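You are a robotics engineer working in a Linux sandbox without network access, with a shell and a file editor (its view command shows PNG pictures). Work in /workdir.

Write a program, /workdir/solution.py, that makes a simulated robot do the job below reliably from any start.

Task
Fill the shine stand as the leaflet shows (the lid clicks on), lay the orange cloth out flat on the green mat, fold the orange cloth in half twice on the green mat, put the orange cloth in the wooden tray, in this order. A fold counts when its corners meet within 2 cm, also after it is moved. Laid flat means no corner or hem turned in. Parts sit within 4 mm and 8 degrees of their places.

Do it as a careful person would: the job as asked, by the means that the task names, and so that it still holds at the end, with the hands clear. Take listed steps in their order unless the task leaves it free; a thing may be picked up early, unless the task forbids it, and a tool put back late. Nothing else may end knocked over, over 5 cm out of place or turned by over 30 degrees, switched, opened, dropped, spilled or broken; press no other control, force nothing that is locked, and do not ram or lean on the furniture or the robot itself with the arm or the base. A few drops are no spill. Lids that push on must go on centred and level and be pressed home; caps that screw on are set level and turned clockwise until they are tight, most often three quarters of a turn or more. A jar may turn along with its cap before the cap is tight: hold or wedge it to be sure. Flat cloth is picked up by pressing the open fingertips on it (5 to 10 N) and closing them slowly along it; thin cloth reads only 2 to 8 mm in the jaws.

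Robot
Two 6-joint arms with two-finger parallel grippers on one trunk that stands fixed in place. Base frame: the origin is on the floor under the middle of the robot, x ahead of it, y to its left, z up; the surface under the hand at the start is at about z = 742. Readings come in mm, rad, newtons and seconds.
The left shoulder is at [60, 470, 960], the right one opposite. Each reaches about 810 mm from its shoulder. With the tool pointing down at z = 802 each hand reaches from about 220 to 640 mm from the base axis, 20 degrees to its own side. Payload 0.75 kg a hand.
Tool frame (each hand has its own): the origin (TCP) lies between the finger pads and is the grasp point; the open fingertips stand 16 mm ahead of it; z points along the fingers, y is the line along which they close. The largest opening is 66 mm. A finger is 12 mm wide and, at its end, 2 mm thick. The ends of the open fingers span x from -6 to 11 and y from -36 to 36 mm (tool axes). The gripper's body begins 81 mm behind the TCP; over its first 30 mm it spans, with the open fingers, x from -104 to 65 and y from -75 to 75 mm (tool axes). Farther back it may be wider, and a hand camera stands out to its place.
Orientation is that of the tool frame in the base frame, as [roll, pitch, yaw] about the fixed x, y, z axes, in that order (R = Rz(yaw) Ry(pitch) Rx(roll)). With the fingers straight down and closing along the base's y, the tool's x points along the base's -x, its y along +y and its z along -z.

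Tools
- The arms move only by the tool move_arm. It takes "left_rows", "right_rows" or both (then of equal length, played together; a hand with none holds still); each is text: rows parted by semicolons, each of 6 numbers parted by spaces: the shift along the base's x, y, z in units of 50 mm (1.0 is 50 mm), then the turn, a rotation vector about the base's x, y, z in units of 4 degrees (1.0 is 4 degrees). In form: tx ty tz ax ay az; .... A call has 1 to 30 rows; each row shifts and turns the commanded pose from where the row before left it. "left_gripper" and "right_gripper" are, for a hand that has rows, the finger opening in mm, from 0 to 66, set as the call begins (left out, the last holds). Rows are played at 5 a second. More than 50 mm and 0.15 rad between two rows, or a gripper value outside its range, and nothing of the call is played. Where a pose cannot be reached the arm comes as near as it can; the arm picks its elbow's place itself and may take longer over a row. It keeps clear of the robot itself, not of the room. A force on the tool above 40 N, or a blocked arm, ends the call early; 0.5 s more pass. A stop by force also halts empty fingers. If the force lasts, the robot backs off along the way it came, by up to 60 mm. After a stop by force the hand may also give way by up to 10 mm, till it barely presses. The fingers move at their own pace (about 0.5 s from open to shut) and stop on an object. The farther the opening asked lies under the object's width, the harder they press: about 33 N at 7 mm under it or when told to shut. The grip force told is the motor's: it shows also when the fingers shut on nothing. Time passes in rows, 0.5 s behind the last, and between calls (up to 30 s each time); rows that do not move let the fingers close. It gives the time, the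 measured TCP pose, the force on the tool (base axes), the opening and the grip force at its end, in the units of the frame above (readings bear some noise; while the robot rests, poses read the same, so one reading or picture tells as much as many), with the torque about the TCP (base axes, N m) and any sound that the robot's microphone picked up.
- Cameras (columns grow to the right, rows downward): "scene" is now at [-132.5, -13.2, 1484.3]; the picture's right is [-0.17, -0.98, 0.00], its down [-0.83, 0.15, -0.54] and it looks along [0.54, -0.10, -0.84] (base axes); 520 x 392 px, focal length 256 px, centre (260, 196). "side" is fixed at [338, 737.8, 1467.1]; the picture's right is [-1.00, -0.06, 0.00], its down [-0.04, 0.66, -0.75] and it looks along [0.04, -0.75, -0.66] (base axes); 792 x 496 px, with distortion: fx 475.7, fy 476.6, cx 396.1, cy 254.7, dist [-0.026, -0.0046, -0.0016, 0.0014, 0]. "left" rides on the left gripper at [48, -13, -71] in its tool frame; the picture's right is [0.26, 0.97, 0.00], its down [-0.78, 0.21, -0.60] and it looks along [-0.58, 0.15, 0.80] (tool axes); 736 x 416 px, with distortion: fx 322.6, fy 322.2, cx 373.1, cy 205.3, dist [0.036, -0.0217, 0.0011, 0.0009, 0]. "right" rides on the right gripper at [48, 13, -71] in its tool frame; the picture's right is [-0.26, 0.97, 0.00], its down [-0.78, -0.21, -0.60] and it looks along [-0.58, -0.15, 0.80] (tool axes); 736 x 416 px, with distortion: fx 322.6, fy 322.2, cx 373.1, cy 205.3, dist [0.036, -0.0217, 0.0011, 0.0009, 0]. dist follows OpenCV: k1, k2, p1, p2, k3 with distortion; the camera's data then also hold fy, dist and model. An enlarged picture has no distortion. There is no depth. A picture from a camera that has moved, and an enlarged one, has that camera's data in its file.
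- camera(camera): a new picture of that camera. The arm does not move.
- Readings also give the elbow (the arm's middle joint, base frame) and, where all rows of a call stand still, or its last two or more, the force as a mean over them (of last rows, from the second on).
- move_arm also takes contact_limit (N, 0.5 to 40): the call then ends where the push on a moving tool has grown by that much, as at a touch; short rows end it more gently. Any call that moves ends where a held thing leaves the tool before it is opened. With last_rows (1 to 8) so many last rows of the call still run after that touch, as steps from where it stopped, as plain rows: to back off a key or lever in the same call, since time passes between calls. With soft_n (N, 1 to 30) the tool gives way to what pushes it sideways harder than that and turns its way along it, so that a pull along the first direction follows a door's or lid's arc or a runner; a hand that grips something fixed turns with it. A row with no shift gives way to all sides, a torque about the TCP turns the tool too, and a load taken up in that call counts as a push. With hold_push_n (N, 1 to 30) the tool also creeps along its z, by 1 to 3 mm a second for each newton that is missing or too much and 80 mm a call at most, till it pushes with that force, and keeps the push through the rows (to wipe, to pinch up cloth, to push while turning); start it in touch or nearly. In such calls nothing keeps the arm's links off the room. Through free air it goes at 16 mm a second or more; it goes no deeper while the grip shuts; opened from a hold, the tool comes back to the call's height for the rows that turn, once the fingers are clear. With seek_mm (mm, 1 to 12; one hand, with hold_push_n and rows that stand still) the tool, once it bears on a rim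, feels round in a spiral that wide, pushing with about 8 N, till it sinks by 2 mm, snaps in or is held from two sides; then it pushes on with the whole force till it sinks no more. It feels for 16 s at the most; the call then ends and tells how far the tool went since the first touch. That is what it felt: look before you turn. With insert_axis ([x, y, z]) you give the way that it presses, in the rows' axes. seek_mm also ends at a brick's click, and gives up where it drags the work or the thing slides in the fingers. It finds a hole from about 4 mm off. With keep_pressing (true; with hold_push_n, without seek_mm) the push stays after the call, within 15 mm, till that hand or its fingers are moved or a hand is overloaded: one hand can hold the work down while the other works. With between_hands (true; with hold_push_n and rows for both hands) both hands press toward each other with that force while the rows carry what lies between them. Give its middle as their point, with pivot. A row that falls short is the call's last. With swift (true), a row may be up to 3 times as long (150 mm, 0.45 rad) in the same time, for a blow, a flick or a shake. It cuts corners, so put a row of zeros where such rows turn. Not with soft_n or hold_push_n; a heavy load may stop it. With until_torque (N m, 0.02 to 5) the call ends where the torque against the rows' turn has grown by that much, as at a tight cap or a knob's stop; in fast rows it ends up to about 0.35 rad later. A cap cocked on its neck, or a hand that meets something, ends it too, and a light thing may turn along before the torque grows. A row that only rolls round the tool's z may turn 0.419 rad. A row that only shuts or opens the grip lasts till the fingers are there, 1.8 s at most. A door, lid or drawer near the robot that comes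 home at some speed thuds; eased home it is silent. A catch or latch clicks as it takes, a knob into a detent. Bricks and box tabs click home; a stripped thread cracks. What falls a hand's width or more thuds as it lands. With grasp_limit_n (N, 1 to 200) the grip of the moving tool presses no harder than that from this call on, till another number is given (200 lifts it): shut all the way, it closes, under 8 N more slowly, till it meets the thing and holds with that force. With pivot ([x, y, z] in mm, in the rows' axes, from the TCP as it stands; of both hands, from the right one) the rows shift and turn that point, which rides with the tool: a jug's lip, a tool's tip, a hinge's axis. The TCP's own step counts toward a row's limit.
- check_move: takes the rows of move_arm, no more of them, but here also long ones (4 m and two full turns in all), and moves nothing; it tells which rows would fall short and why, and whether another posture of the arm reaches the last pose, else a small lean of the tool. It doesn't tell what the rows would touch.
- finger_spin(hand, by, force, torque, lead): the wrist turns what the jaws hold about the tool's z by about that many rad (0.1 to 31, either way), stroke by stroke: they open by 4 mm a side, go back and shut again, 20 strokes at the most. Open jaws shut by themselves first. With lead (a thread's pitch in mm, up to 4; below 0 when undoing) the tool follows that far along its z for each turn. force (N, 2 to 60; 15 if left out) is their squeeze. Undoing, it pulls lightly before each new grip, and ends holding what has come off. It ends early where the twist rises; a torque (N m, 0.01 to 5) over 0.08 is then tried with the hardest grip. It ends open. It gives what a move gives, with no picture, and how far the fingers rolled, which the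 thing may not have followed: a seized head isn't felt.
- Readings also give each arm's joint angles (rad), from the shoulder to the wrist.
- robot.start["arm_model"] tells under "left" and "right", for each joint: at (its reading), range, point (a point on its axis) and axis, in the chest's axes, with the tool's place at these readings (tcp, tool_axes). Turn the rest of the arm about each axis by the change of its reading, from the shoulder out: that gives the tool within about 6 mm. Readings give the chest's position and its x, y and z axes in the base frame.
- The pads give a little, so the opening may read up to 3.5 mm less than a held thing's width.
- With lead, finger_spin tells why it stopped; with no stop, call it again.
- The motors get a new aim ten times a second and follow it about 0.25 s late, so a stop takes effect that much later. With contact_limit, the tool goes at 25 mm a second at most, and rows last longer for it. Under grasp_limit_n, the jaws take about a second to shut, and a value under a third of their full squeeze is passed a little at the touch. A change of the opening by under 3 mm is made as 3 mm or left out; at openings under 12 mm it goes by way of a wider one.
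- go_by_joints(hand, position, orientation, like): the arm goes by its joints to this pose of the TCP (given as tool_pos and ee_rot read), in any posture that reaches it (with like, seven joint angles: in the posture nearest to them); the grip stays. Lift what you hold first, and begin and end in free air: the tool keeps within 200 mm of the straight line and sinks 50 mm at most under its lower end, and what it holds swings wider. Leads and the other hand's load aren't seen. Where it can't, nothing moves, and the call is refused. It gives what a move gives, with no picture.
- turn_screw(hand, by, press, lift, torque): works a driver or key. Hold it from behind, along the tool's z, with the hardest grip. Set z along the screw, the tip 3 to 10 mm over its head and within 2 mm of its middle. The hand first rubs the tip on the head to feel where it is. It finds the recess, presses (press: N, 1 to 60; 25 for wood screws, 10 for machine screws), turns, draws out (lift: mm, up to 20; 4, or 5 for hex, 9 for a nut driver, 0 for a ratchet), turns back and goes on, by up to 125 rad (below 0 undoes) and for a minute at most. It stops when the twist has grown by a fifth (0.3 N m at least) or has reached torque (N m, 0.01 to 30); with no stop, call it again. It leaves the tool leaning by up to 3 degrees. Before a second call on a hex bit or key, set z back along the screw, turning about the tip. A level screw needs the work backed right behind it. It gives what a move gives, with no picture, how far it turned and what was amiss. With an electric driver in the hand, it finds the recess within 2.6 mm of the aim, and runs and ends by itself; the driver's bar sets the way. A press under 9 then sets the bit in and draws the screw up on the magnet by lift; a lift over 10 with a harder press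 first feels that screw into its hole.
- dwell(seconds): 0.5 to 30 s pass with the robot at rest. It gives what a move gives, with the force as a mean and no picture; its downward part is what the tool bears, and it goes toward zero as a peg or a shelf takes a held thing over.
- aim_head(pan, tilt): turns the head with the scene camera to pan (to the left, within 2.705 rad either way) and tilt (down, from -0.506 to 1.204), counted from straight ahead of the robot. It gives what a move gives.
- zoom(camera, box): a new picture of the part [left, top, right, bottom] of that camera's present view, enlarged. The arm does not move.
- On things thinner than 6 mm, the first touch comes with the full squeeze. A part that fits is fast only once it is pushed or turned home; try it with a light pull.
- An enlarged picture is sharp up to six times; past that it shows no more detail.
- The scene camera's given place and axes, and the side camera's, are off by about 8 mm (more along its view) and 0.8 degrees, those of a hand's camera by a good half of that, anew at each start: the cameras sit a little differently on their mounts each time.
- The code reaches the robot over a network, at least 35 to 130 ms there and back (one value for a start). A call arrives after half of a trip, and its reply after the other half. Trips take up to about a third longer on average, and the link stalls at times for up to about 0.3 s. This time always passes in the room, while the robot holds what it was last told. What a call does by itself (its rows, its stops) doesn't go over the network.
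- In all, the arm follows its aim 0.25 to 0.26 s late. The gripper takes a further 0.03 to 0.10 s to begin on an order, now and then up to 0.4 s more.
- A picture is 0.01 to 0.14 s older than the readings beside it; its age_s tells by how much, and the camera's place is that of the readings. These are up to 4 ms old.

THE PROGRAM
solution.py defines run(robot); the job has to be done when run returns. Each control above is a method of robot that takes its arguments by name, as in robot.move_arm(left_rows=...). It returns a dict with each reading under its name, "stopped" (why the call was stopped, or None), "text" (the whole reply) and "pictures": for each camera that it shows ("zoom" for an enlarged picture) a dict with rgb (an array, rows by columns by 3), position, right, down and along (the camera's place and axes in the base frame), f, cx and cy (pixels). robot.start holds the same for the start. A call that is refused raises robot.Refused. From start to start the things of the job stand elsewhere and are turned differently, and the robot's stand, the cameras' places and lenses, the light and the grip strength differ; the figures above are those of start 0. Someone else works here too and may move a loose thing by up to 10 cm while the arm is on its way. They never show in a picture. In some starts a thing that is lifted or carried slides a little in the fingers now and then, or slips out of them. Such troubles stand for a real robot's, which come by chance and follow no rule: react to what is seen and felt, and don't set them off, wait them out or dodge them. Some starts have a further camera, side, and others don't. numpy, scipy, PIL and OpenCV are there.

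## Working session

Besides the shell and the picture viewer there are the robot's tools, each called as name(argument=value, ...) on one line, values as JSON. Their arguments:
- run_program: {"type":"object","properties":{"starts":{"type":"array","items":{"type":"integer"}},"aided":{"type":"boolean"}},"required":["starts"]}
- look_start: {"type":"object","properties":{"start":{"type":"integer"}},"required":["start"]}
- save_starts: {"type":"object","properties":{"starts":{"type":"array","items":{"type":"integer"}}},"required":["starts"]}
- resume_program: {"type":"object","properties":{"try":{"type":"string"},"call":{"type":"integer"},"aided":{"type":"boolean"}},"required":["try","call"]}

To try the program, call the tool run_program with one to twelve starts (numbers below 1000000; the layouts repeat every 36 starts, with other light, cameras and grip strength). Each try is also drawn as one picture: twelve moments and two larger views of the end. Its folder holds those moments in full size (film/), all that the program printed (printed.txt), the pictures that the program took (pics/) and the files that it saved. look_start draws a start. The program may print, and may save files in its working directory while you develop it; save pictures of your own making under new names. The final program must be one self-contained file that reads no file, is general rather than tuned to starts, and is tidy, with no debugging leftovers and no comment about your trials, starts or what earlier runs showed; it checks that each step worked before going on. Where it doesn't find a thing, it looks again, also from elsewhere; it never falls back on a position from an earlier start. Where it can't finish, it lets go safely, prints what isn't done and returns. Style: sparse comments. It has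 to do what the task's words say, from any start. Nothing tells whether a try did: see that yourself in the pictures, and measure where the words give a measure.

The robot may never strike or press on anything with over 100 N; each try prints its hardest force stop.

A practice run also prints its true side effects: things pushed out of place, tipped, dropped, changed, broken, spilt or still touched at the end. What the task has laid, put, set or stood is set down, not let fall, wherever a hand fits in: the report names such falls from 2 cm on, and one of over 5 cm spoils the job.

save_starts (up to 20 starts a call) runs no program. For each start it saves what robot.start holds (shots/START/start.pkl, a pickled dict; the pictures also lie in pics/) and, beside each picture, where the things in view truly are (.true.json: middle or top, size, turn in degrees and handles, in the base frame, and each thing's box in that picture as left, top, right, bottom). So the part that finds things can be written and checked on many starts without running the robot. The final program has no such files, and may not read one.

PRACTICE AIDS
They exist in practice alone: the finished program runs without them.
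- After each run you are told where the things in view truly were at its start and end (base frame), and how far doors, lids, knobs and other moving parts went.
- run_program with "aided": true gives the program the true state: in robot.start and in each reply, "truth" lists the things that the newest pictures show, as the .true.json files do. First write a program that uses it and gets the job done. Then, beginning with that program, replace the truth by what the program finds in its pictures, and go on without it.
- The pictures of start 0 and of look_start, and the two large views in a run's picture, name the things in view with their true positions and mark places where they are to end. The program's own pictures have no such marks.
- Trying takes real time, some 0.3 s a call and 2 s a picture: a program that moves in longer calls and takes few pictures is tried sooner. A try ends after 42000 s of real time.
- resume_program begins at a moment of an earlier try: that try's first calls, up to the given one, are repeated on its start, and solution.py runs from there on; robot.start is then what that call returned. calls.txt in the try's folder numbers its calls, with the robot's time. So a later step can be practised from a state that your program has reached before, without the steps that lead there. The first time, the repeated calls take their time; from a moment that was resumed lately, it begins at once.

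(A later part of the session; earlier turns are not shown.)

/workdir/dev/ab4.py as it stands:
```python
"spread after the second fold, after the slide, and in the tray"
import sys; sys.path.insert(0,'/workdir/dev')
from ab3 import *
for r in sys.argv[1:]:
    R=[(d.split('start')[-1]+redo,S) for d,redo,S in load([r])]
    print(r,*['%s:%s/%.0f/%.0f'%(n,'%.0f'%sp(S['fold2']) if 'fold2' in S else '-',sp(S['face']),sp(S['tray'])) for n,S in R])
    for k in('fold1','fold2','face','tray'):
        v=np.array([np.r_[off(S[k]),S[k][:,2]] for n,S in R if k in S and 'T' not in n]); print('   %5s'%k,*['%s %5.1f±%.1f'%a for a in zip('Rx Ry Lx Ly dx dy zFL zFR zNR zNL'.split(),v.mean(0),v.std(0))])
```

run_program(starts=[225,407,368,401,288,267,371,268,363,330,254,361], aided=true)

```text
start 225: the program ran to its end; ended at 442 s after 309 calls; force stops 0; side effects: none; picture: runs/094_start225/film.png
truly, at the start (base frame, mm): small wax tin middle [344.0, 170.0, 754.0], turned -172.0 degrees; white lotion bottle middle [506.0, 380.0, 775.0], turned -176.0 degrees; red shine brush middle [409.0, 196.0, 755.0], turned -93.0 degrees; dauber middle [405.0, 330.0, 797.0], turned -90.0 degrees; blue tin lid middle [342.0, 270.0, 745.0], turned 82.0 degrees; orange cloth middle [488.0, -37.0, 753.0], its own corners [[560.0, 77.0, 744.0], [645.0, -59.0, 743.0], [465.0, -181.0, 743.0], [301.0, 25.0, 743.0]], 52% lying open; green mat top [495.0, -100.0, 742.0], turned -90.0 degrees; wooden tray top [465.0, -450.0, 745.0], turned -90.0 degrees; steel shank middle [355.0, 450.0, 762.0], turned 0.0 degrees; cork filler middle [460.0, 450.0, 762.0], turned 0.0 degrees; pale heel lift middle [355.0, 541.0, 763.0], turned -90.0 degrees
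truly, at the end (base frame, mm): small wax tin middle [495.0, 275.0, 762.0], turned -173.0 degrees; white lotion bottle middle [495.0, 181.0, 783.0], turned 169.0 degrees; red shine brush middle [556.0, 251.0, 763.0], turned -90.0 degrees; dauber middle [557.0, 160.0, 801.0], turned -105.0 degrees; blue tin lid middle [495.0, 275.0, 774.0], turned 51.0 degrees; orange cloth middle [461.0, -447.0, 750.0], its own corners [[551.0, -373.0, 753.0], [544.0, -377.0, 746.0], [549.0, -377.0, 747.0], [540.0, -377.0, 751.0]], 26% lying open; green mat top [495.0, -100.0, 742.0], turned -90.0 degrees; wooden tray top [465.0, -450.0, 745.0], turned -90.0 degrees; steel shank middle [355.0, 450.0, 762.0], turned 0.0 degrees; pale heel lift middle [355.0, 541.0, 763.0], turned -90.0 degrees; dark heel lift middle [355.0, 636.0, 763.0], turned -90.0 degrees; cork filler middle [460.0, 450.0, 762.0], turned 0.0 degrees; dark heel lift middle [460.0, 541.0, 763.0], turned -90.0 degrees; wooden tray middle [465.0, -450.0, 753.0], turned -90.0 degrees; pale heel lift middle [460.0, 636.0, 763.0], turned -90.0 degrees; steel toe plate middle [566.0, 538.0, 761.0], turned -90.0 degrees
The job is done.

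start 407: the program ran to its end; ended at 444 s after 311 calls; force stops 0; side effects: none; picture: runs/094_start407/film.png
truly, at the start (base frame, mm): small wax tin middle [325.0, 148.0, 754.0], turned -152.0 degrees; white lotion bottle middle [306.0, 364.0, 775.0], turned -131.0 degrees; red shine brush middle [414.0, 207.0, 755.0], turned -83.0 degrees; dauber middle [405.0, 330.0, 797.0], turned -90.0 degrees; blue tin lid middle [334.0, 255.0, 745.0], turned 135.0 degrees; orange cloth middle [540.0, -94.0, 752.0], its own corners [[645.0, -12.0, 744.0], [682.0, -166.0, 743.0], [461.0, -225.0, 743.0], [384.0, 28.0, 743.0]], 53% lying open; green mat top [495.0, -100.0, 742.0], turned -90.0 degrees; wooden tray top [465.0, -450.0, 745.0], turned -90.0 degrees; steel shank middle [355.0, 450.0, 762.0], turned 0.0 degrees; cork filler middle [460.0, 450.0, 762.0], turned 0.0 degrees
truly, at the end (base frame, mm): small wax tin middle [495.0, 275.0, 762.0], turned -136.0 degrees; white lotion bottle middle [495.0, 180.0, 783.0], turned -130.0 degrees; red shine brush middle [555.0, 250.0, 763.0], turned -90.0 degrees; dauber middle [555.0, 159.0, 801.0], turned -104.0 degrees; blue tin lid middle [495.0, 275.0, 774.0], turned 150.0 degrees; orange cloth middle [462.0, -443.0, 750.0], its own corners [[550.0, -370.0, 755.0], [546.0, -372.0, 746.0], [549.0, -373.0, 747.0], [536.0, -373.0, 752.0]], 25% lying open; green mat top [495.0, -100.0, 742.0], turned -90.0 degrees; wooden tray top [465.0, -450.0, 745.0], turned -90.0 degrees; steel shank middle [355.0, 450.0, 762.0], turned 0.0 degrees; pale heel lift middle [355.0, 541.0, 763.0], turned -90.0 degrees; cork filler middle [460.0, 450.0, 762.0], turned 0.0 degrees; dark heel lift middle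 [460.0, 541.0, 763.0], turned -90.0 degrees; dark heel lift middle [355.0, 636.0, 763.0], turned -90.0 degrees; wooden tray middle [465.0, -450.0, 753.0], turned -90.0 degrees; pale heel lift middle [460.0, 636.0, 763.0], turned -90.0 degrees; steel toe plate middle [566.0, 538.0, 761.0], turned -90.0 degrees
The job is done.

start 368: the program ran to its end; ended at 757 s after 479 calls; force stops 1, the hardest at 40 N; side effects: none; picture: runs/094_start368/film.png
truly, at the start (base frame, mm): small wax tin middle [295.0, 96.0, 754.0], turned 152.0 degrees; white lotion bottle middle [288.0, 283.0, 775.0], turned -95.0 degrees; red shine brush middle [386.0, 135.0, 755.0], turned 112.0 degrees; dauber middle [405.0, 230.0, 797.0], turned -90.0 degrees; blue tin lid middle [295.0, 210.0, 745.0], turned -87.0 degrees; orange cloth middle [543.0, -167.0, 753.0], its own corners [[643.0, -81.0, 744.0], [688.0, -232.0, 743.0], [471.0, -297.0, 743.0], [381.0, -54.0, 743.0]], 52% lying open; green mat top [495.0, -200.0, 742.0], turned -90.0 degrees; wooden tray top [465.0, -550.0, 745.0], turned -90.0 degrees; steel shank middle [355.0, 350.0, 762.0], turned 0.0 degrees; cork filler middle [460.0, 350.0, 762.0], turned 0.0 degrees; pale heel lift middle [355.0, 441.0, 763.0], turned -90.0 degrees; dark heel lift middle [460.0, 441.0, 763.0], turned -90.0 degrees
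truly, at the end (base frame, mm): small wax tin middle [495.0, 176.0, 762.0], turned -179.0 degrees; white lotion bottle middle [495.0, 81.0, 783.0], turned -125.0 degrees; red shine brush middle [555.0, 151.0, 763.0], turned 90.0 degrees; dauber middle [556.0, 59.0, 801.0], turned -106.0 degrees; blue tin lid middle [495.0, 176.0, 774.0], turned -177.0 degrees; orange cloth middle [460.0, -547.0, 751.0], its own corners [[552.0, -483.0, 749.0], [537.0, -480.0, 746.0], [539.0, -479.0, 747.0], [556.0, -505.0, 749.0]], 25% lying open; green mat top [495.0, -200.0, 742.0], turned -90.0 degrees; wooden tray top [465.0, -550.0, 745.0], turned -90.0 degrees; pale heel lift middle [355.0, 441.0, 763.0], turned -90.0 degrees; dark heel lift middle [355.0, 536.0, 763.0], turned -90.0 degrees; steel shank middle [355.0, 350.0, 762.0], turned 0.0 degrees; dark heel lift middle [460.0, 441.0, 763.0], turned -90.0 degrees; pale heel lift middle [460.0, 536.0, 763.0], turned -90.0 degrees; wooden tray middle [465.0, -550.0, 753.0], turned -90.0 degrees; cork filler middle [460.0, 350.0, 762.0], turned 0.0 degrees; steel toe plate middle [566.0, 438.0, 761.0], turned -90.0 degrees
Laying the cloth out again: a move was cut short
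Trying again: both layers came up
Laying the cloth out again: the cloth does not lie flat
The job is done.

start 401: the program ran to its end; ended at 458 s after 312 calls; force stops 0; side effects: none; picture: runs/094_start401/film.png
truly, at the start (base frame, mm): small wax tin middle [346.0, 110.0, 754.0], turned 154.0 degrees; white lotion bottle middle [350.0, 238.0, 775.0], turned -147.0 degrees; red shine brush middle [446.0, 107.0, 756.0], turned 115.0 degrees; dauber middle [455.0, 280.0, 797.0], turned -90.0 degrees; blue tin lid middle [590.0, 302.0, 745.0], turned -35.0 degrees; orange cloth middle [527.0, -128.0, 753.0], its own corners [[588.0, -10.0, 744.0], [685.0, -136.0, 743.0], [512.0, -275.0, 743.0], [336.0, -83.0, 743.0]], 51% lying open; green mat top [545.0, -150.0, 742.0], turned -90.0 degrees; wooden tray top [515.0, -500.0, 745.0], turned -90.0 degrees; steel shank middle [405.0, 400.0, 762.0], turned 0.0 degrees; cork filler middle [510.0, 400.0, 762.0], turned 0.0 degrees; pale heel lift middle [405.0, 491.0, 763.0], turned -90.0 degrees
truly, at the end (base frame, mm): small wax tin middle [545.0, 225.0, 762.0], turned -173.0 degrees; white lotion bottle middle [546.0, 130.0, 783.0], turned -131.0 degrees; red shine brush middle [606.0, 201.0, 763.0], turned 90.0 degrees; dauber middle [607.0, 109.0, 801.0], turned -90.0 degrees; blue tin lid middle [545.0, 225.0, 774.0], turned 10.0 degrees; orange cloth middle [511.0, -490.0, 750.0], its own corners [[601.0, -418.0, 751.0], [591.0, -420.0, 746.0], [597.0, -422.0, 746.0], [587.0, -421.0, 751.0]], 25% lying open; green mat top [545.0, -150.0, 742.0], turned -90.0 degrees; wooden tray top [515.0, -500.0, 745.0], turned -90.0 degrees; pale heel lift middle [405.0, 491.0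, 763.0], turned -90.0 degrees; steel shank middle [405.0, 400.0, 762.0], turned 0.0 degrees; dark heel lift middle [405.0, 586.0, 763.0], turned -90.0 degrees; dark heel lift middle [510.0, 491.0, 763.0], turned -90.0 degrees; cork filler middle [510.0, 400.0, 762.0], turned 0.0 degrees; pale heel lift middle [510.0, 586.0, 763.0], turned -90.0 degrees; wooden tray middle [515.0, -500.0, 753.0], turned -90.0 degrees; steel toe plate middle [616.0, 489.0, 761.0], turned -90.0 degrees
The job is done.

start 288: the program ran to its end; ended at 489 s after 319 calls; force stops 0; side effects: none; picture: runs/094_start288/film.png
truly, at the start (base frame, mm): small wax tin middle [300.0, 303.0, 754.0], turned -103.0 degrees; white lotion bottle middle [324.0, 372.0, 775.0], turned -62.0 degrees; red shine brush middle [318.0, 179.0, 755.0], turned 57.0 degrees; dauber middle [405.0, 330.0, 797.0], turned -90.0 degrees; blue tin lid middle [480.0, 353.0, 745.0], turned -23.0 degrees; orange cloth middle [514.0, -100.0, 753.0], its own corners [[633.0, -42.0, 745.0], [636.0, -200.0, 743.0], [414.0, -211.0, 743.0], [396.0, 55.0, 743.0]], 52% lying open; green mat top [495.0, -100.0, 742.0], turned -90.0 degrees; wooden tray top [465.0, -450.0, 745.0], turned -90.0 degrees; steel shank middle [355.0, 450.0, 762.0], turned 0.0 degrees; cork filler middle [460.0, 450.0, 762.0], turned 0.0 degrees; pale heel lift middle [355.0, 541.0, 763.0], turned -90.0 degrees; dark heel lift middle [460.0, 541.0, 763.0], turned -90.0 degrees
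truly, at the end (base frame, mm): small wax tin middle [496.0, 276.0, 762.0], turned -41.0 degrees; white lotion bottle middle [495.0, 181.0, 783.0], turned -75.0 degrees; red shine brush middle [556.0, 250.0, 763.0], turned 90.0 degrees; dauber middle [555.0, 159.0, 801.0], turned -104.0 degrees; blue tin lid middle [496.0, 276.0, 774.0], turned -97.0 degrees; orange cloth middle [463.0, -440.0, 750.0], its own corners [[550.0, -363.0, 755.0], [544.0, -368.0, 746.0], [549.0, -370.0, 746.0], [538.0, -367.0, 752.0]], 25% lying open; green mat top [495.0, -100.0, 742.0], turned -90.0 degrees; wooden tray top [465.0, -450.0, 745.0], turned -90.0 degrees; steel shank middle [355.0, 450.0, 762.0], turned 0.0 degrees; pale heel lift middle [355.0, 541.0, 763.0], turned -90.0 degrees; cork filler middle [460.0, 450.0, 762.0], turned 0.0 degrees; dark heel lift middle [355.0, 636.0, 763.0], turned -90.0 degrees; dark heel lift middle [460.0, 541.0, 763.0], turned -90.0 degrees; wooden tray middle [465.0, -450.0, 753.0], turned -90.0 degrees; pale heel lift middle [460.0, 636.0, 763.0], turned -90.0 degrees; steel toe plate middle [566.0, 538.0, 761.0], turned -90.0 degrees
The job is done.

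start 267: the program ran to its end; ended at 480 s after 313 calls; force stops 0; side effects: none; picture: runs/094_start267/film.png
truly, at the start (base frame, mm): small wax tin middle [305.0, 127.0, 754.0], turned -74.0 degrees; white lotion bottle middle [270.0, 372.0, 775.0], turned -58.0 degrees; red shine brush middle [381.0, 187.0, 755.0], turned 92.0 degrees; dauber middle [405.0, 280.0, 797.0], turned -90.0 degrees; blue tin lid middle [257.0, 281.0, 745.0], turned 35.0 degrees; orange cloth middle [462.0, -176.0, 753.0], its own corners [[552.0, -78.0, 743.0], [613.0, -224.0, 743.0], [409.0, -318.0, 743.0], [289.0, -78.0, 743.0]], 53% lying open; green mat top [495.0, -150.0, 742.0], turned -90.0 degrees; wooden tray top [465.0, -500.0, 745.0], turned -90.0 degrees; steel shank middle [355.0, 400.0, 762.0], turned 0.0 degrees; cork filler middle [460.0, 400.0, 762.0], turned 0.0 degrees; pale heel lift middle [355.0, 491.0, 763.0], turned -90.0 degrees
truly, at the end (base frame, mm): white lotion bottle middle [495.0, 131.0, 783.0], turned -73.0 degrees; red shine brush middle [557.0, 201.0, 763.0], turned 90.0 degrees; dauber middle [556.0, 109.0, 801.0], turned -93.0 degrees; blue tin lid middle [495.0, 226.0, 774.0], turned 50.0 degrees; orange cloth middle [459.0, -491.0, 750.0], its own corners [[550.0, -418.0, 752.0], [540.0, -420.0, 746.0], [543.0, -421.0, 747.0], [539.0, -421.0, 750.0]], 25% lying open; green mat top [495.0, -150.0, 742.0], turned -90.0 degrees; wooden tray top [465.0, -500.0, 745.0], turned -90.0 degrees; pale heel lift middle [355.0, 491.0, 763.0], turned -90.0 degrees; steel shank middle [355.0, 400.0, 762.0], turned 0.0 degrees; dark heel lift middle [355.0, 586.0, 763.0], turned -90.0 degrees; dark heel lift middle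 [460.0, 491.0, 763.0], turned -90.0 degrees; cork filler middle [460.0, 400.0, 762.0], turned 0.0 degrees; pale heel lift middle [460.0, 586.0, 763.0], turned -90.0 degrees; wooden tray middle [465.0, -500.0, 753.0], turned -90.0 degrees; steel toe plate middle [566.0, 488.0, 761.0], turned -90.0 degrees; ribbed top piece middle [565.0, 586.0, 763.0], turned -90.0 degrees
The job is done.

start 371: the program ran to its end; ended at 485 s after 322 calls; force stops 0; side effects: none; picture: runs/094_start371/film.png
truly, at the start (base frame, mm): small wax tin middle [325.0, 147.0, 754.0], turned -152.0 degrees; white lotion bottle middle [306.0, 364.0, 775.0], turned -131.0 degrees; red shine brush middle [414.0, 207.0, 755.0], turned -83.0 degrees; dauber middle [405.0, 330.0, 797.0], turned -90.0 degrees; blue tin lid middle [334.0, 255.0, 745.0], turned 135.0 degrees; orange cloth middle [540.0, -94.0, 752.0], its own corners [[645.0, -12.0, 744.0], [682.0, -166.0, 743.0], [461.0, -225.0, 743.0], [384.0, 28.0, 743.0]], 53% lying open; green mat top [495.0, -100.0, 742.0], turned -90.0 degrees; wooden tray top [465.0, -450.0, 745.0], turned -90.0 degrees
truly, at the end (base frame, mm): small wax tin middle [495.0, 275.0, 762.0], turned -135.0 degrees; white lotion bottle middle [495.0, 180.0, 783.0], turned -131.0 degrees; red shine brush middle [555.0, 251.0, 763.0], turned -90.0 degrees; dauber middle [556.0, 160.0, 801.0], turned -106.0 degrees; blue tin lid middle [495.0, 275.0, 774.0], turned 151.0 degrees; orange cloth middle [463.0, -442.0, 750.0], its own corners [[556.0, -376.0, 754.0], [551.0, -375.0, 746.0], [555.0, -377.0, 746.0], [542.0, -378.0, 751.0]], 25% lying open; green mat top [495.0, -100.0, 742.0], turned -90.0 degrees; wooden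 tray top [465.0, -450.0, 745.0], turned -90.0 degrees; steel shank middle [355.0, 450.0, 762.0], turned 0.0 degrees; pale heel lift middle [355.0, 541.0, 763.0], turned -90.0 degrees; cork filler middle [460.0, 450.0, 762.0], turned 0.0 degrees; dark heel lift middle [355.0, 636.0, 763.0], turned -90.0 degrees; dark heel lift middle [460.0, 541.0, 763.0], turned -90.0 degrees; wooden tray middle [465.0, -450.0, 753.0], turned -90.0 degrees; pale heel lift middle [460.0, 636.0, 763.0], turned -90.0 degrees; steel toe plate middle [566.0, 538.0, 761.0], turned -90.0 degrees
The job is done.

start 268: the program ran to its end; ended at 467 s after 315 calls; force stops 0; side effects: none; picture: runs/094_start268/film.png
truly, at the start (base frame, mm): small wax tin middle [370.0, 123.0, 754.0], turned -35.0 degrees; white lotion bottle middle [333.0, 210.0, 775.0], turned 98.0 degrees; red shine brush middle [458.0, 164.0, 755.0], turned -83.0 degrees; dauber middle [455.0, 280.0, 797.0], turned -90.0 degrees; blue tin lid middle [340.0, 331.0, 745.0], turned -174.0 degrees; orange cloth middle [585.0, -178.0, 753.0], its own corners [[694.0, -101.0, 744.0], [722.0, -257.0, 743.0], [508.0, -303.0, 743.0], [433.0, -51.0, 743.0]], 52% lying open; green mat top [545.0, -150.0, 742.0], turned -90.0 degrees; wooden tray top [515.0, -500.0, 745.0], turned -90.0 degrees; steel shank middle [405.0, 400.0, 762.0], turned 0.0 degrees; cork filler middle [510.0, 400.0, 762.0], turned 0.0 degrees; pale heel lift middle [405.0, 491.0, 763.0], turned -90.0 degrees
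truly, at the end (base frame, mm): small wax tin middle [545.0, 226.0, 762.0], turned -33.0 degrees; white lotion bottle middle [545.0, 131.0, 783.0], turned 113.0 degrees; red shine brush middle [605.0, 200.0, 763.0], turned -90.0 degrees; dauber middle [607.0, 109.0, 801.0], turned -89.0 degrees; blue tin lid middle [545.0, 226.0, 774.0], turned 141.0 degrees; orange cloth middle [513.0, -494.0, 750.0], its own corners [[605.0, -426.0, 753.0], [599.0, -424.0, 746.0], [601.0, -424.0, 747.0], [589.0, -428.0, 751.0]], 25% lying open; green mat top [545.0, -150.0, 742.0], turned -90.0 degrees; wooden tray top [515.0, -500.0, 745.0], turned -90.0 degrees; pale heel lift middle [405.0, 491.0, 763.0], turned -90.0 degrees; steel shank middle [405.0, 400.0, 762.0], turned 0.0 degrees; dark heel lift middle [405.0, 586.0, 763.0], turned -90.0 degrees; dark heel lift middle [510.0, 491.0, 763.0], turned -90.0 degrees; cork filler middle [510.0, 400.0, 762.0], turned 0.0 degrees; wooden tray middle [515.0, -500.0, 753.0], turned -90.0 degrees; pale heel lift middle [510.0, 586.0, 763.0], turned -90.0 degrees; steel toe plate middle [616.0, 488.0, 761.0], turned -90.0 degrees
The job is done.

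start 363: the program ran to its end; ended at 463 s after 324 calls; force stops 0; side effects: none; picture: runs/094_start363/film.png
truly, at the start (base frame, mm): small wax tin middle [305.0, 183.0, 754.0], turned 148.0 degrees; white lotion bottle middle [502.0, 366.0, 775.0], turned 154.0 degrees; red shine brush middle [406.0, 233.0, 755.0], turned -81.0 degrees; dauber middle [405.0, 330.0, 797.0], turned -90.0 degrees; blue tin lid middle [332.0, 305.0, 745.0], turned -2.0 degrees; orange cloth middle [461.0, -102.0, 753.0], its own corners [[550.0, -2.0, 744.0], [613.0, -147.0, 743.0], [410.0, -242.0, 743.0], [287.0, -8.0, 743.0]], 52% lying open; green mat top [495.0, -100.0, 742.0], turned -90.0 degrees; wooden tray top [465.0, -450.0, 745.0], turned -90.0 degrees; steel shank middle [355.0, 450.0, 762.0], turned 0.0 degrees; cork filler middle [460.0, 450.0, 762.0], turned 0.0 degrees; pale heel lift middle [355.0, 541.0, 763.0], turned -90.0 degrees; dark heel lift middle [460.0, 541.0, 763.0], turned -90.0 degrees; steel toe plate middle [566.0, 538.0, 761.0], turned -90.0 degrees; dark heel lift middle [355.0, 636.0, 763.0], turned -90.0 degrees
truly, at the end (base frame, mm): small wax tin middle [495.0, 275.0, 762.0], turned 177.0 degrees; white lotion bottle middle [495.0, 180.0, 783.0], turned 140.0 degrees; red shine brush middle [555.0, 250.0, 763.0], turned -90.0 degrees; dauber middle [556.0, 159.0, 801.0], turned -105.0 degrees; blue tin lid middle [495.0, 275.0, 774.0], turned -3.0 degrees; orange cloth middle [460.0, -444.0, 750.0], its own corners [[556.0, -380.0, 746.0], [538.0, -363.0, 746.0], [543.0, -376.0, 746.0], [525.0, -372.0, 754.0]], 27% lying open; green mat top [495.0, -100.0, 742.0], turned -90.0 degrees; wooden tray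 top [465.0, -450.0, 745.0], turned -90.0 degrees; steel shank middle [355.0, 450.0, 762.0], turned 0.0 degrees; pale heel lift middle [355.0, 541.0, 763.0], turned -90.0 degrees; cork filler middle [460.0, 450.0, 762.0], turned 0.0 degrees; dark heel lift middle [355.0, 636.0, 763.0], turned -90.0 degrees; dark heel lift middle [460.0, 541.0, 763.0], turned -90.0 degrees; wooden tray middle [465.0, -450.0, 753.0], turned -90.0 degrees; pale heel lift middle [460.0, 636.0, 763.0], turned -90.0 degrees; steel toe plate middle [566.0, 538.0, 761.0], turned -90.0 degrees
The job is done.

start 330: the program ran to its end; ended at 456 s after 317 calls; force stops 0; side effects: none; picture: runs/094_start330/film.png
truly, at the start (base frame, mm): small wax tin middle [318.0, 138.0, 756.0], turned -92.0 degrees; white lotion bottle middle [314.0, 367.0, 775.0], turned -25.0 degrees; red shine brush middle [323.0, 255.0, 755.0], turned 140.0 degrees; dauber middle [405.0, 330.0, 797.0], turned -90.0 degrees; blue tin lid middle [543.0, 363.0, 745.0], turned -177.0 degrees; orange cloth middle [486.0, -140.0, 753.0], its own corners [[595.0, -63.0, 744.0], [622.0, -219.0, 743.0], [403.0, -266.0, 743.0], [335.0, -11.0, 743.0]], 52% lying open; green mat top [495.0, -100.0, 742.0], turned -90.0 degrees; wooden tray top [465.0, -450.0, 745.0], turned -90.0 degrees; steel shank middle [355.0, 450.0, 762.0], turned 0.0 degrees; cork filler middle [460.0, 450.0, 762.0], turned 0.0 degrees
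truly, at the end (base frame, mm): small wax tin middle [496.0, 276.0, 762.0], turned -78.0 degrees; white lotion bottle middle [495.0, 181.0, 783.0], turned -39.0 degrees; red shine brush middle [556.0, 251.0, 763.0], turned 90.0 degrees; dauber middle [557.0, 159.0, 801.0], turned -105.0 degrees; blue tin lid middle [496.0, 276.0, 774.0], turned -134.0 degrees; orange cloth middle [460.0, -443.0, 750.0], its own corners [[552.0, -374.0, 755.0], [542.0, -371.0, 746.0], [545.0, -370.0, 747.0], [540.0, -384.0, 752.0]], 26% lying open; green mat top [495.0, -100.0, 742.0], turned -90.0 degrees; wooden tray top [465.0, -450.0, 745.0], turned -90.0 degrees; steel shank middle [355.0, 450.0, 762.0], turned 0.0 degrees; pale heel lift middle [355.0, 541.0, 763.0], turned -90.0 degrees; cork filler middle [460.0, 450.0, 762.0], turned 0.0 degrees; dark heel lift middle [355.0, 636.0, 763.0], turned -90.0 degrees; dark heel lift middle [460.0, 541.0, 763.0], turned -90.0 degrees; wooden tray middle [465.0, -450.0, 753.0], turned -90.0 degrees; pale heel lift middle [460.0, 636.0, 763.0], turned -90.0 degrees; steel toe plate middle [566.0, 538.0, 761.0], turned -90.0 degrees
The job is done.

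start 254: the program ran to its end; ended at 483 s after 316 calls; force stops 0; side effects: none; picture: runs/094_start254/film.png
truly, at the start (base frame, mm): small wax tin middle [346.0, 220.0, 754.0], turned -90.0 degrees; white lotion bottle middle [277.0, 337.0, 775.0], turned 16.0 degrees; red shine brush middle [412.0, 205.0, 755.0], turned -93.0 degrees; dauber middle [405.0, 330.0, 797.0], turned -90.0 degrees; blue tin lid middle [487.0, 375.0, 745.0], turned 3.0 degrees; orange cloth middle [465.0, -57.0, 753.0], its own corners [[538.0, 56.0, 744.0], [622.0, -76.0, 743.0], [438.0, -206.0, 743.0], [276.0, 6.0, 743.0]], 52% lying open; green mat top [495.0, -100.0, 742.0], turned -90.0 degrees; wooden tray top [465.0, -450.0, 745.0], turned -90.0 degrees; steel shank middle [355.0, 450.0, 762.0], turned 0.0 degrees; cork filler middle [460.0, 450.0, 762.0], turned 0.0 degrees; pale heel lift middle [355.0, 541.0, 763.0], turned -90.0 degrees; dark heel lift middle [460.0, 541.0, 763.0], turned -90.0 degrees
truly, at the end (base frame, mm): small wax tin middle [495.0, 275.0, 762.0], turned -74.0 degrees; white lotion bottle middle [495.0, 181.0, 783.0], turned 17.0 degrees; red shine brush middle [556.0, 250.0, 763.0], turned -90.0 degrees; dauber middle [556.0, 159.0, 801.0], turned -108.0 degrees; blue tin lid middle [495.0, 275.0, 774.0], turned -72.0 degrees; orange cloth middle [460.0, -446.0, 750.0], its own corners [[553.0, -375.0, 753.0], [547.0, -377.0, 746.0], [549.0, -379.0, 747.0], [539.0, -378.0, 751.0]], 26% lying open; green mat top [495.0, -100.0, 742.0], turned -90.0 degrees; wooden tray top [465.0, -450.0, 745.0], turned -90.0 degrees; steel shank middle [355.0, 450.0, 762.0], turned 0.0 degrees; pale heel lift middle [355.0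, 541.0, 763.0], turned -90.0 degrees; cork filler middle [460.0, 450.0, 762.0], turned 0.0 degrees; dark heel lift middle [460.0, 541.0, 763.0], turned -90.0 degrees; dark heel lift middle [355.0, 636.0, 763.0], turned -90.0 degrees; wooden tray middle [465.0, -450.0, 753.0], turned -90.0 degrees; pale heel lift middle [460.0, 636.0, 763.0], turned -90.0 degrees; steel toe plate middle [566.0, 538.0, 761.0], turned -90.0 degrees
The job is done.

start 361: the program ran to its end; ended at 472 s after 327 calls; force stops 0; side effects: none; picture: runs/094_start361/film.png
truly, at the start (base frame, mm): small wax tin middle [241.0, 160.0, 754.0], turned 138.0 degrees; white lotion bottle middle [260.0, 334.0, 775.0], turned 57.0 degrees; red shine brush middle [347.0, 162.0, 756.0], turned 129.0 degrees; dauber middle [355.0, 330.0, 797.0], turned -90.0 degrees; blue tin lid middle [252.0, 263.0, 745.0], turned 96.0 degrees; orange cloth middle [457.0, -58.0, 753.0], its own corners [[545.0, 43.0, 744.0], [608.0, -102.0, 743.0], [417.0, -199.0, 743.0], [280.0, 29.0, 743.0]], 52% lying open; green mat top [445.0, -100.0, 742.0], turned -90.0 degrees; wooden tray top [415.0, -450.0, 745.0], turned -90.0 degrees; cork filler middle [410.0, 450.0, 762.0], turned 0.0 degrees; steel shank middle [305.0, 450.0, 762.0], turned 0.0 degrees; dark heel lift middle [410.0, 541.0, 763.0], turned -90.0 degrees; pale heel lift middle [305.0, 541.0, 763.0], turned -90.0 degrees; steel toe plate middle [516.0, 538.0, 761.0], turned -90.0 degrees; pale heel lift middle [410.0, 636.0, 763.0], turned -90.0 degrees; dark heel lift middle [305.0, 636.0, 763.0], turned -90.0 degrees
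truly, at the end (base frame, mm): small wax tin middle [445.0, 275.0, 762.0], turned 125.0 degrees; white lotion bottle middle [445.0, 181.0, 783.0], turned 32.0 degrees; red shine brush middle [505.0, 250.0, 763.0], turned 90.0 degrees; dauber middle [505.0, 159.0, 801.0], turned -90.0 degrees; blue tin lid middle [445.0, 275.0, 774.0], turned 112.0 degrees; orange cloth middle [414.0, -447.0, 750.0], its own corners [[504.0, -376.0, 753.0], [498.0, -378.0, 746.0], [503.0, -379.0, 747.0], [490.0, -379.0, 751.0]], 26% lying open; green mat top [445.0, -100.0, 742.0], turned -90.0 degrees; wooden tray top [415.0, -450.0, 745.0], turned -90.0 degrees; steel shank middle [305.0, 450.0, 762.0], turned 0.0 degrees; pale heel lift middle [305.0, 541.0, 763.0], turned -90.0 degrees; cork filler middle [410.0, 450.0, 762.0], turned 0.0 degrees; dark heel lift middle [410.0, 541.0, 763.0], turned -90.0 degrees; wooden tray middle [415.0, -450.0, 753.0], turned -90.0 degrees; dark heel lift middle [305.0, 636.0, 763.0], turned -90.0 degrees; pale heel lift middle [410.0, 636.0, 763.0], turned -90.0 degrees; steel toe plate middle [516.0, 538.0, 761.0], turned -90.0 degrees
The job is done.
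```

```bash
cd /workdir; python3 dev/ab3.py 089; python3 dev/ab4.py 089; for f in runs/089_*/log.txt; do echo $f $(grep -h 'SAY\|TROUBLE\|DONE' $f | cut -c1-60 | uniq | tr '\n' '|'); done
```

```text
                         F1 Rx  Ry  Lx  Ly | tray Rx  Ry  Lx  Ly  dx  dy | z | end
089
runs/089_*/log.txt/workdir/dev/ab4.py:8: RuntimeWarning: Mean of empty slice.
  v=np.array([np.r_[off(S[k]),S[k][:,2]] for n,S in R if k in S and 'T' not in n]); print('   %5s'%k,*['%s %5.1f±%.1f'%a for a in zip('Rx Ry Lx Ly dx dy zFL zFR zNR zNL'.split(),v.mean(0),v.std(0))])
numpy/_core/_methods.py:144: RuntimeWarning: invalid value encountered in scalar divide
  ret = ret.dtype.type(ret / rcount)
numpy/_core/_methods.py:222: RuntimeWarning: Degrees of freedom <= 0 for slice
  ret = _var(a, axis=axis, dtype=dtype, out=out, ddof=ddof,
numpy/_core/_methods.py:180: RuntimeWarning: invalid value encountered in divide
  arrmean = um.true_divide(arrmean, div, out=arrmean,
numpy/_core/_methods.py:214: RuntimeWarning: invalid value encountered in scalar divide
  ret = ret.dtype.type(ret / rcount)
Traceback (most recent call last):
  File "/workdir/dev/ab4.py", line 8, in <module>
    v=np.array([np.r_[off(S[k]),S[k][:,2]] for n,S in R if k in S and 'T' not in n]); print('   %5s'%k,*['%s %5.1f±%.1f'%a for a in zip('Rx Ry Lx Ly dx dy zFL zFR zNR zNL'.split(),v.mean(0),v.std(0))])
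                                                                                                                                    ~~~^^^^^^^^^^^^^^^^^^^^^^^^^^^^^^^^^^^^^^^^^^^^^^^^^^^^^^^^^^^^^^^^
TypeError: 'numpy.float64' object is not iterable
grep: runs/089_*/log.txt: No such file or directory
```

```bash
cd /workdir; python3 dev/ab3.py 094; python3 dev/ab4.py 094; echo; grep -B22 -A3 -m1 'STOPPED' runs/094_start368/log.txt | cut -c1-230; echo; grep 'gaps\|NOTE fold1\|NOTE turn\|TR up\|TR t[0-3]\|TR held\|TR drift\|TR low\|TR set\|TR out\|NOTE fold2\|is_folded2\|NOTE face\|TR r2\|TR tow\|NOTE tray' runs/094_start363/log.txt -h | cut -c1-150
```

```text
                         F1 Rx  Ry  Lx  Ly | tray Rx  Ry  Lx  Ly  dx  dy | z | end
495,-100 094_start225      10   4   9   5  |       0  -5  -4  11   2   1  | 11  4  5  9  | 12
495,-100 094_start254       8   3   6   5  |      -2  -2  -3  14   1   2  | 11  4  5  9  | 14
495,-150 094_start267       8   6   5   8  |      -1  -3  -3  11   1  -3  | 10  4  5  8  | 12
545,-150 094_start268       5   5   4   7  |       0  -2  -2  16  -3   3  | 11  4  5  9  | 16
495,-100 094_start288      10  -3   7   5  |      -2  -5  -4  12   4   2  | 13  4  4 10  | 13
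495,-100 094_start330       8   6   7   6  |       1  -3 -10  12  -8  -2  | 13  4  5 10  | 16
445,-100 094_start361       6  -1   3   5  |      -1  -5  -3  14   1   3  | 11  4  5  9  | 14
495,-100 094_start363       8  -3   3   8  |     -13  -5   8  31  -6   0  |  4  4  4 12  | 33
495,-200 094_start368  TT   5   9  12   4  |       1  -2 -22  -4 -14 -16  |  7  4  5  7  | 32
495,-100 094_start371      10   4   7   7  |      -2  -4  -2  14  -1   4  | 12  4  4  9  | 14
545,-150 094_start401       7  -4   4   8  |      -2  -6  -3  14   1   0  |  9  4  4  9  | 14
495,-100 094_start407      10   2   6   5  |      -1  -3  -3  14   1   4  | 13  4  5 10  | 15
094 225:16/16/12 254:18/13/14 267:23/22/12 268:18/16/16 288:19/18/13 330:22/20/16 361:14/14/14 363:22/23/33 368TT:37/37/32 371:16/15/14 401:15/14/14 407:16/15/15
   fold1 Rx   8.2±1.6 Ry   1.7±3.6 Lx   5.5±1.8 Ly   6.3±1.3 dx -294.8±0.8 dy  -3.7±6.0 zFL   1.0±0.0 zFR   1.0±0.0 zNR   2.0±0.7 zNL   3.0±0.0
   fold2 Rx   6.0±3.4 Ry  -3.4±3.4 Lx  -5.6±2.9 Ly  10.7±3.9 dx  -1.3±3.4 dy   3.3±2.2 zFL  14.1±4.8 zFR   1.0±0.0 zNR   1.4±0.5 zNL  10.6±2.8
    face Rx   6.6±2.9 Ry  -2.9±3.1 Lx  -6.7±2.7 Ly  11.0±4.6 dx  -0.3±3.5 dy   3.0±1.9 zFL  11.6±4.3 zFR   1.0±0.0 zNR   1.5±0.5 zNL   8.6±2.6
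    tray Rx  -2.1±3.6 Ry  -3.9±1.3 Lx  -2.6±4.0 Ly  14.8±5.3 dx  -0.6±3.7 dy   1.4±2.4 zFL  10.7±2.5 zFR   4.0±0.0 zNR   4.6±0.5 zNL   9.5±1.0

still 1615 5
shut 160 l 4.1 3.7 -0.1 F7 -8 9 o2.4 r 0.1 1.5 0.1 F-2 -1 12 o2.4
lift 161 l 6.6 0.4 5.3 F4 -7 -3 o2.4 r 0.6 2.1 -1.4 F0 -1 -2 o2.4
NOTE flat0 FL,FR,NR,NL [[147,193,2],[180,-95,2],[-164,-152,1],[-202,140,1]] seen 
RESULT flat 0.99 [290,349,294,353]
state flat0 at call 171
still 1935 24
is_flat [301,354,289,357] [1,3,2,2] [87,88,92,79] 0 1.017
NOTE flat FL,FR,NR,NL [[147,193,2],[180,-95,2],[-169,-153,1],[-205,143,1]] seen 
RESULT flat 1.0 [290,354,298,356]
state flat at call 184
is_flat [301,354,289,357] [1,3,2,2] [87,88,92,79] 0 1.017
still 1904 19
shut 193 l 5.4 1.0 0.3 F2 -3 11 o2.4 r 1.1 0.4 -0.5 F0 -1 12 o2.4
lift 194 l 2.4 1.9 0.9 F0 0 -3 o2.4 r 0.8 1.0 -0.0 F1 0 -3 o2.4
NOTE lay1 FL,FR,NR,NL [[-51,168,1],[-55,-122,1],[183,-144,147],[187,147,148]] seen [[-51,169],[-55,-121]]
gaps 1 [[-6,2],[-4,-10]]
is_folded [302,184,305,177] 0
NOTE fold1 FL,FR,NR,NL [[-196,219,1],[-193,-73,1],[-196,-82,1],[-188,215,3]] seen 
RESULT f1 xy 9 3d 9 [[7, -4, 2], [-3, -8, 0]]
state fold1 at call 205
still 1352 0
STOPPED 214 stopped in row 26 (left hand): the force on the tool passed its limit at 40 N (the readings are from after the stop); the commanded pose is now the measured one
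SAY turn a move was cut short
still 1466 15
still 1245 14

gaps 1 [[-9,0],[2,-11]]
NOTE fold1 FL,FR,NR,NL [[-192,212,1],[-195,-81,1],[-198,-89,1],[-184,209,3]] seen 
NOTE turn FL,FR,NR,NL [[-134,-70,1],[158,-82,1],[165,-85,1],[-130,-61,3]] seen 
TR t0 [[0,0,1],[292,7,1],[299,5,1],[3,9,3]] tip [41,117,4] lag [0,1,1] F [2,3,12] [2.2, 0.0]
TR up [[-1,-1,1],[291,10,1],[296,7,1],[-3,21,2]] span 153 [-2,-2,0]
TR t1 [[-1,-1,1],[291,10,1],[296,7,1],[-4,23,1]] tip [62,110,25] lag [0,1,0] F [-2,-3,3] [2.2, 65.4]
TR t2 [[10,3,36],[291,10,1],[295,7,1],[2,34,29]] tip [54,46,37] lag [1,1,3] F [2,3,-4] [2.2, 65.4]
TR t3 [[-1,11,17],[290,10,1],[292,7,1],[-6,40,2]] tip [28,50,33] lag [-1,0,1] F [-4,-2,3] [2.2, 65.4]
TR held [27,25] [[23,-6,22],[31,-1,-6]] 1.9
TR t1 [[-4,6,1],[287,10,1],[288,6,1],[-10,37,2]] tip [63,119,24] lag [1,-1,-1] F [-3,-3,3] [2.2, 65.7]
TR t2 [[9,5,35],[287,10,1],[288,6,1],[-3,37,28]] tip [53,50,34] lag [-1,-1,0] F [2,3,-5] [2.2, 65.7]
TR t3 [[0,12,22],[287,10,1],[288,6,1],[-10,42,6]] tip [28,57,32] lag [0,1,1] F [-4,-2,2] [2.2, 65.7]
TR held [27,32] [[24,-6,30],[33,-2,2]] 2.2
TR drift [-11,-4] [[13,171],[17,170]]
TR low [[-4,18,68],[2,1,1],[0,-2,1],[3,34,48]]
TR set [[-1,11,39],[2,1,1],[1,-3,1],[4,24,16]] tip [-26,29,13] lag [-1,0,-1] F [1,1,-2] [22.3, 2.5]
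TR out [[5,-3,4],[2,1,1],[0,-3,1],[4,17,9]] tip [-26,-16,20] lag [-1,-1,-1] F [4,2,-4] [22.3, 14.3]
is_folded2 [151,180] 0.93 0 0 [4,-2,0]
NOTE fold2 FL,FR,NR,NL [[5,-3,4],[2,1,1],[0,-3,1],[4,17,9]] seen 
NOTE face FL,FR,NR,NL [[56,113,3],[49,108,1],[53,107,1],[33,113,6]] seen 
TR r2 [[90,143,2],[83,140,1],[87,138,1],[66,144,7]] tip [2,29,14] lag [2,1,1] F [-2,0,3] [0.0, 3.4]
TR tow xy 33 3d 36 [[95,102,14],[75,110,29],[82,103,16],[62,107,28]]
NOTE tray FL,FR,NR,NL [[61,-280,4],[43,-263,4],[48,-276,4],[30,-272,12]] seen 
```

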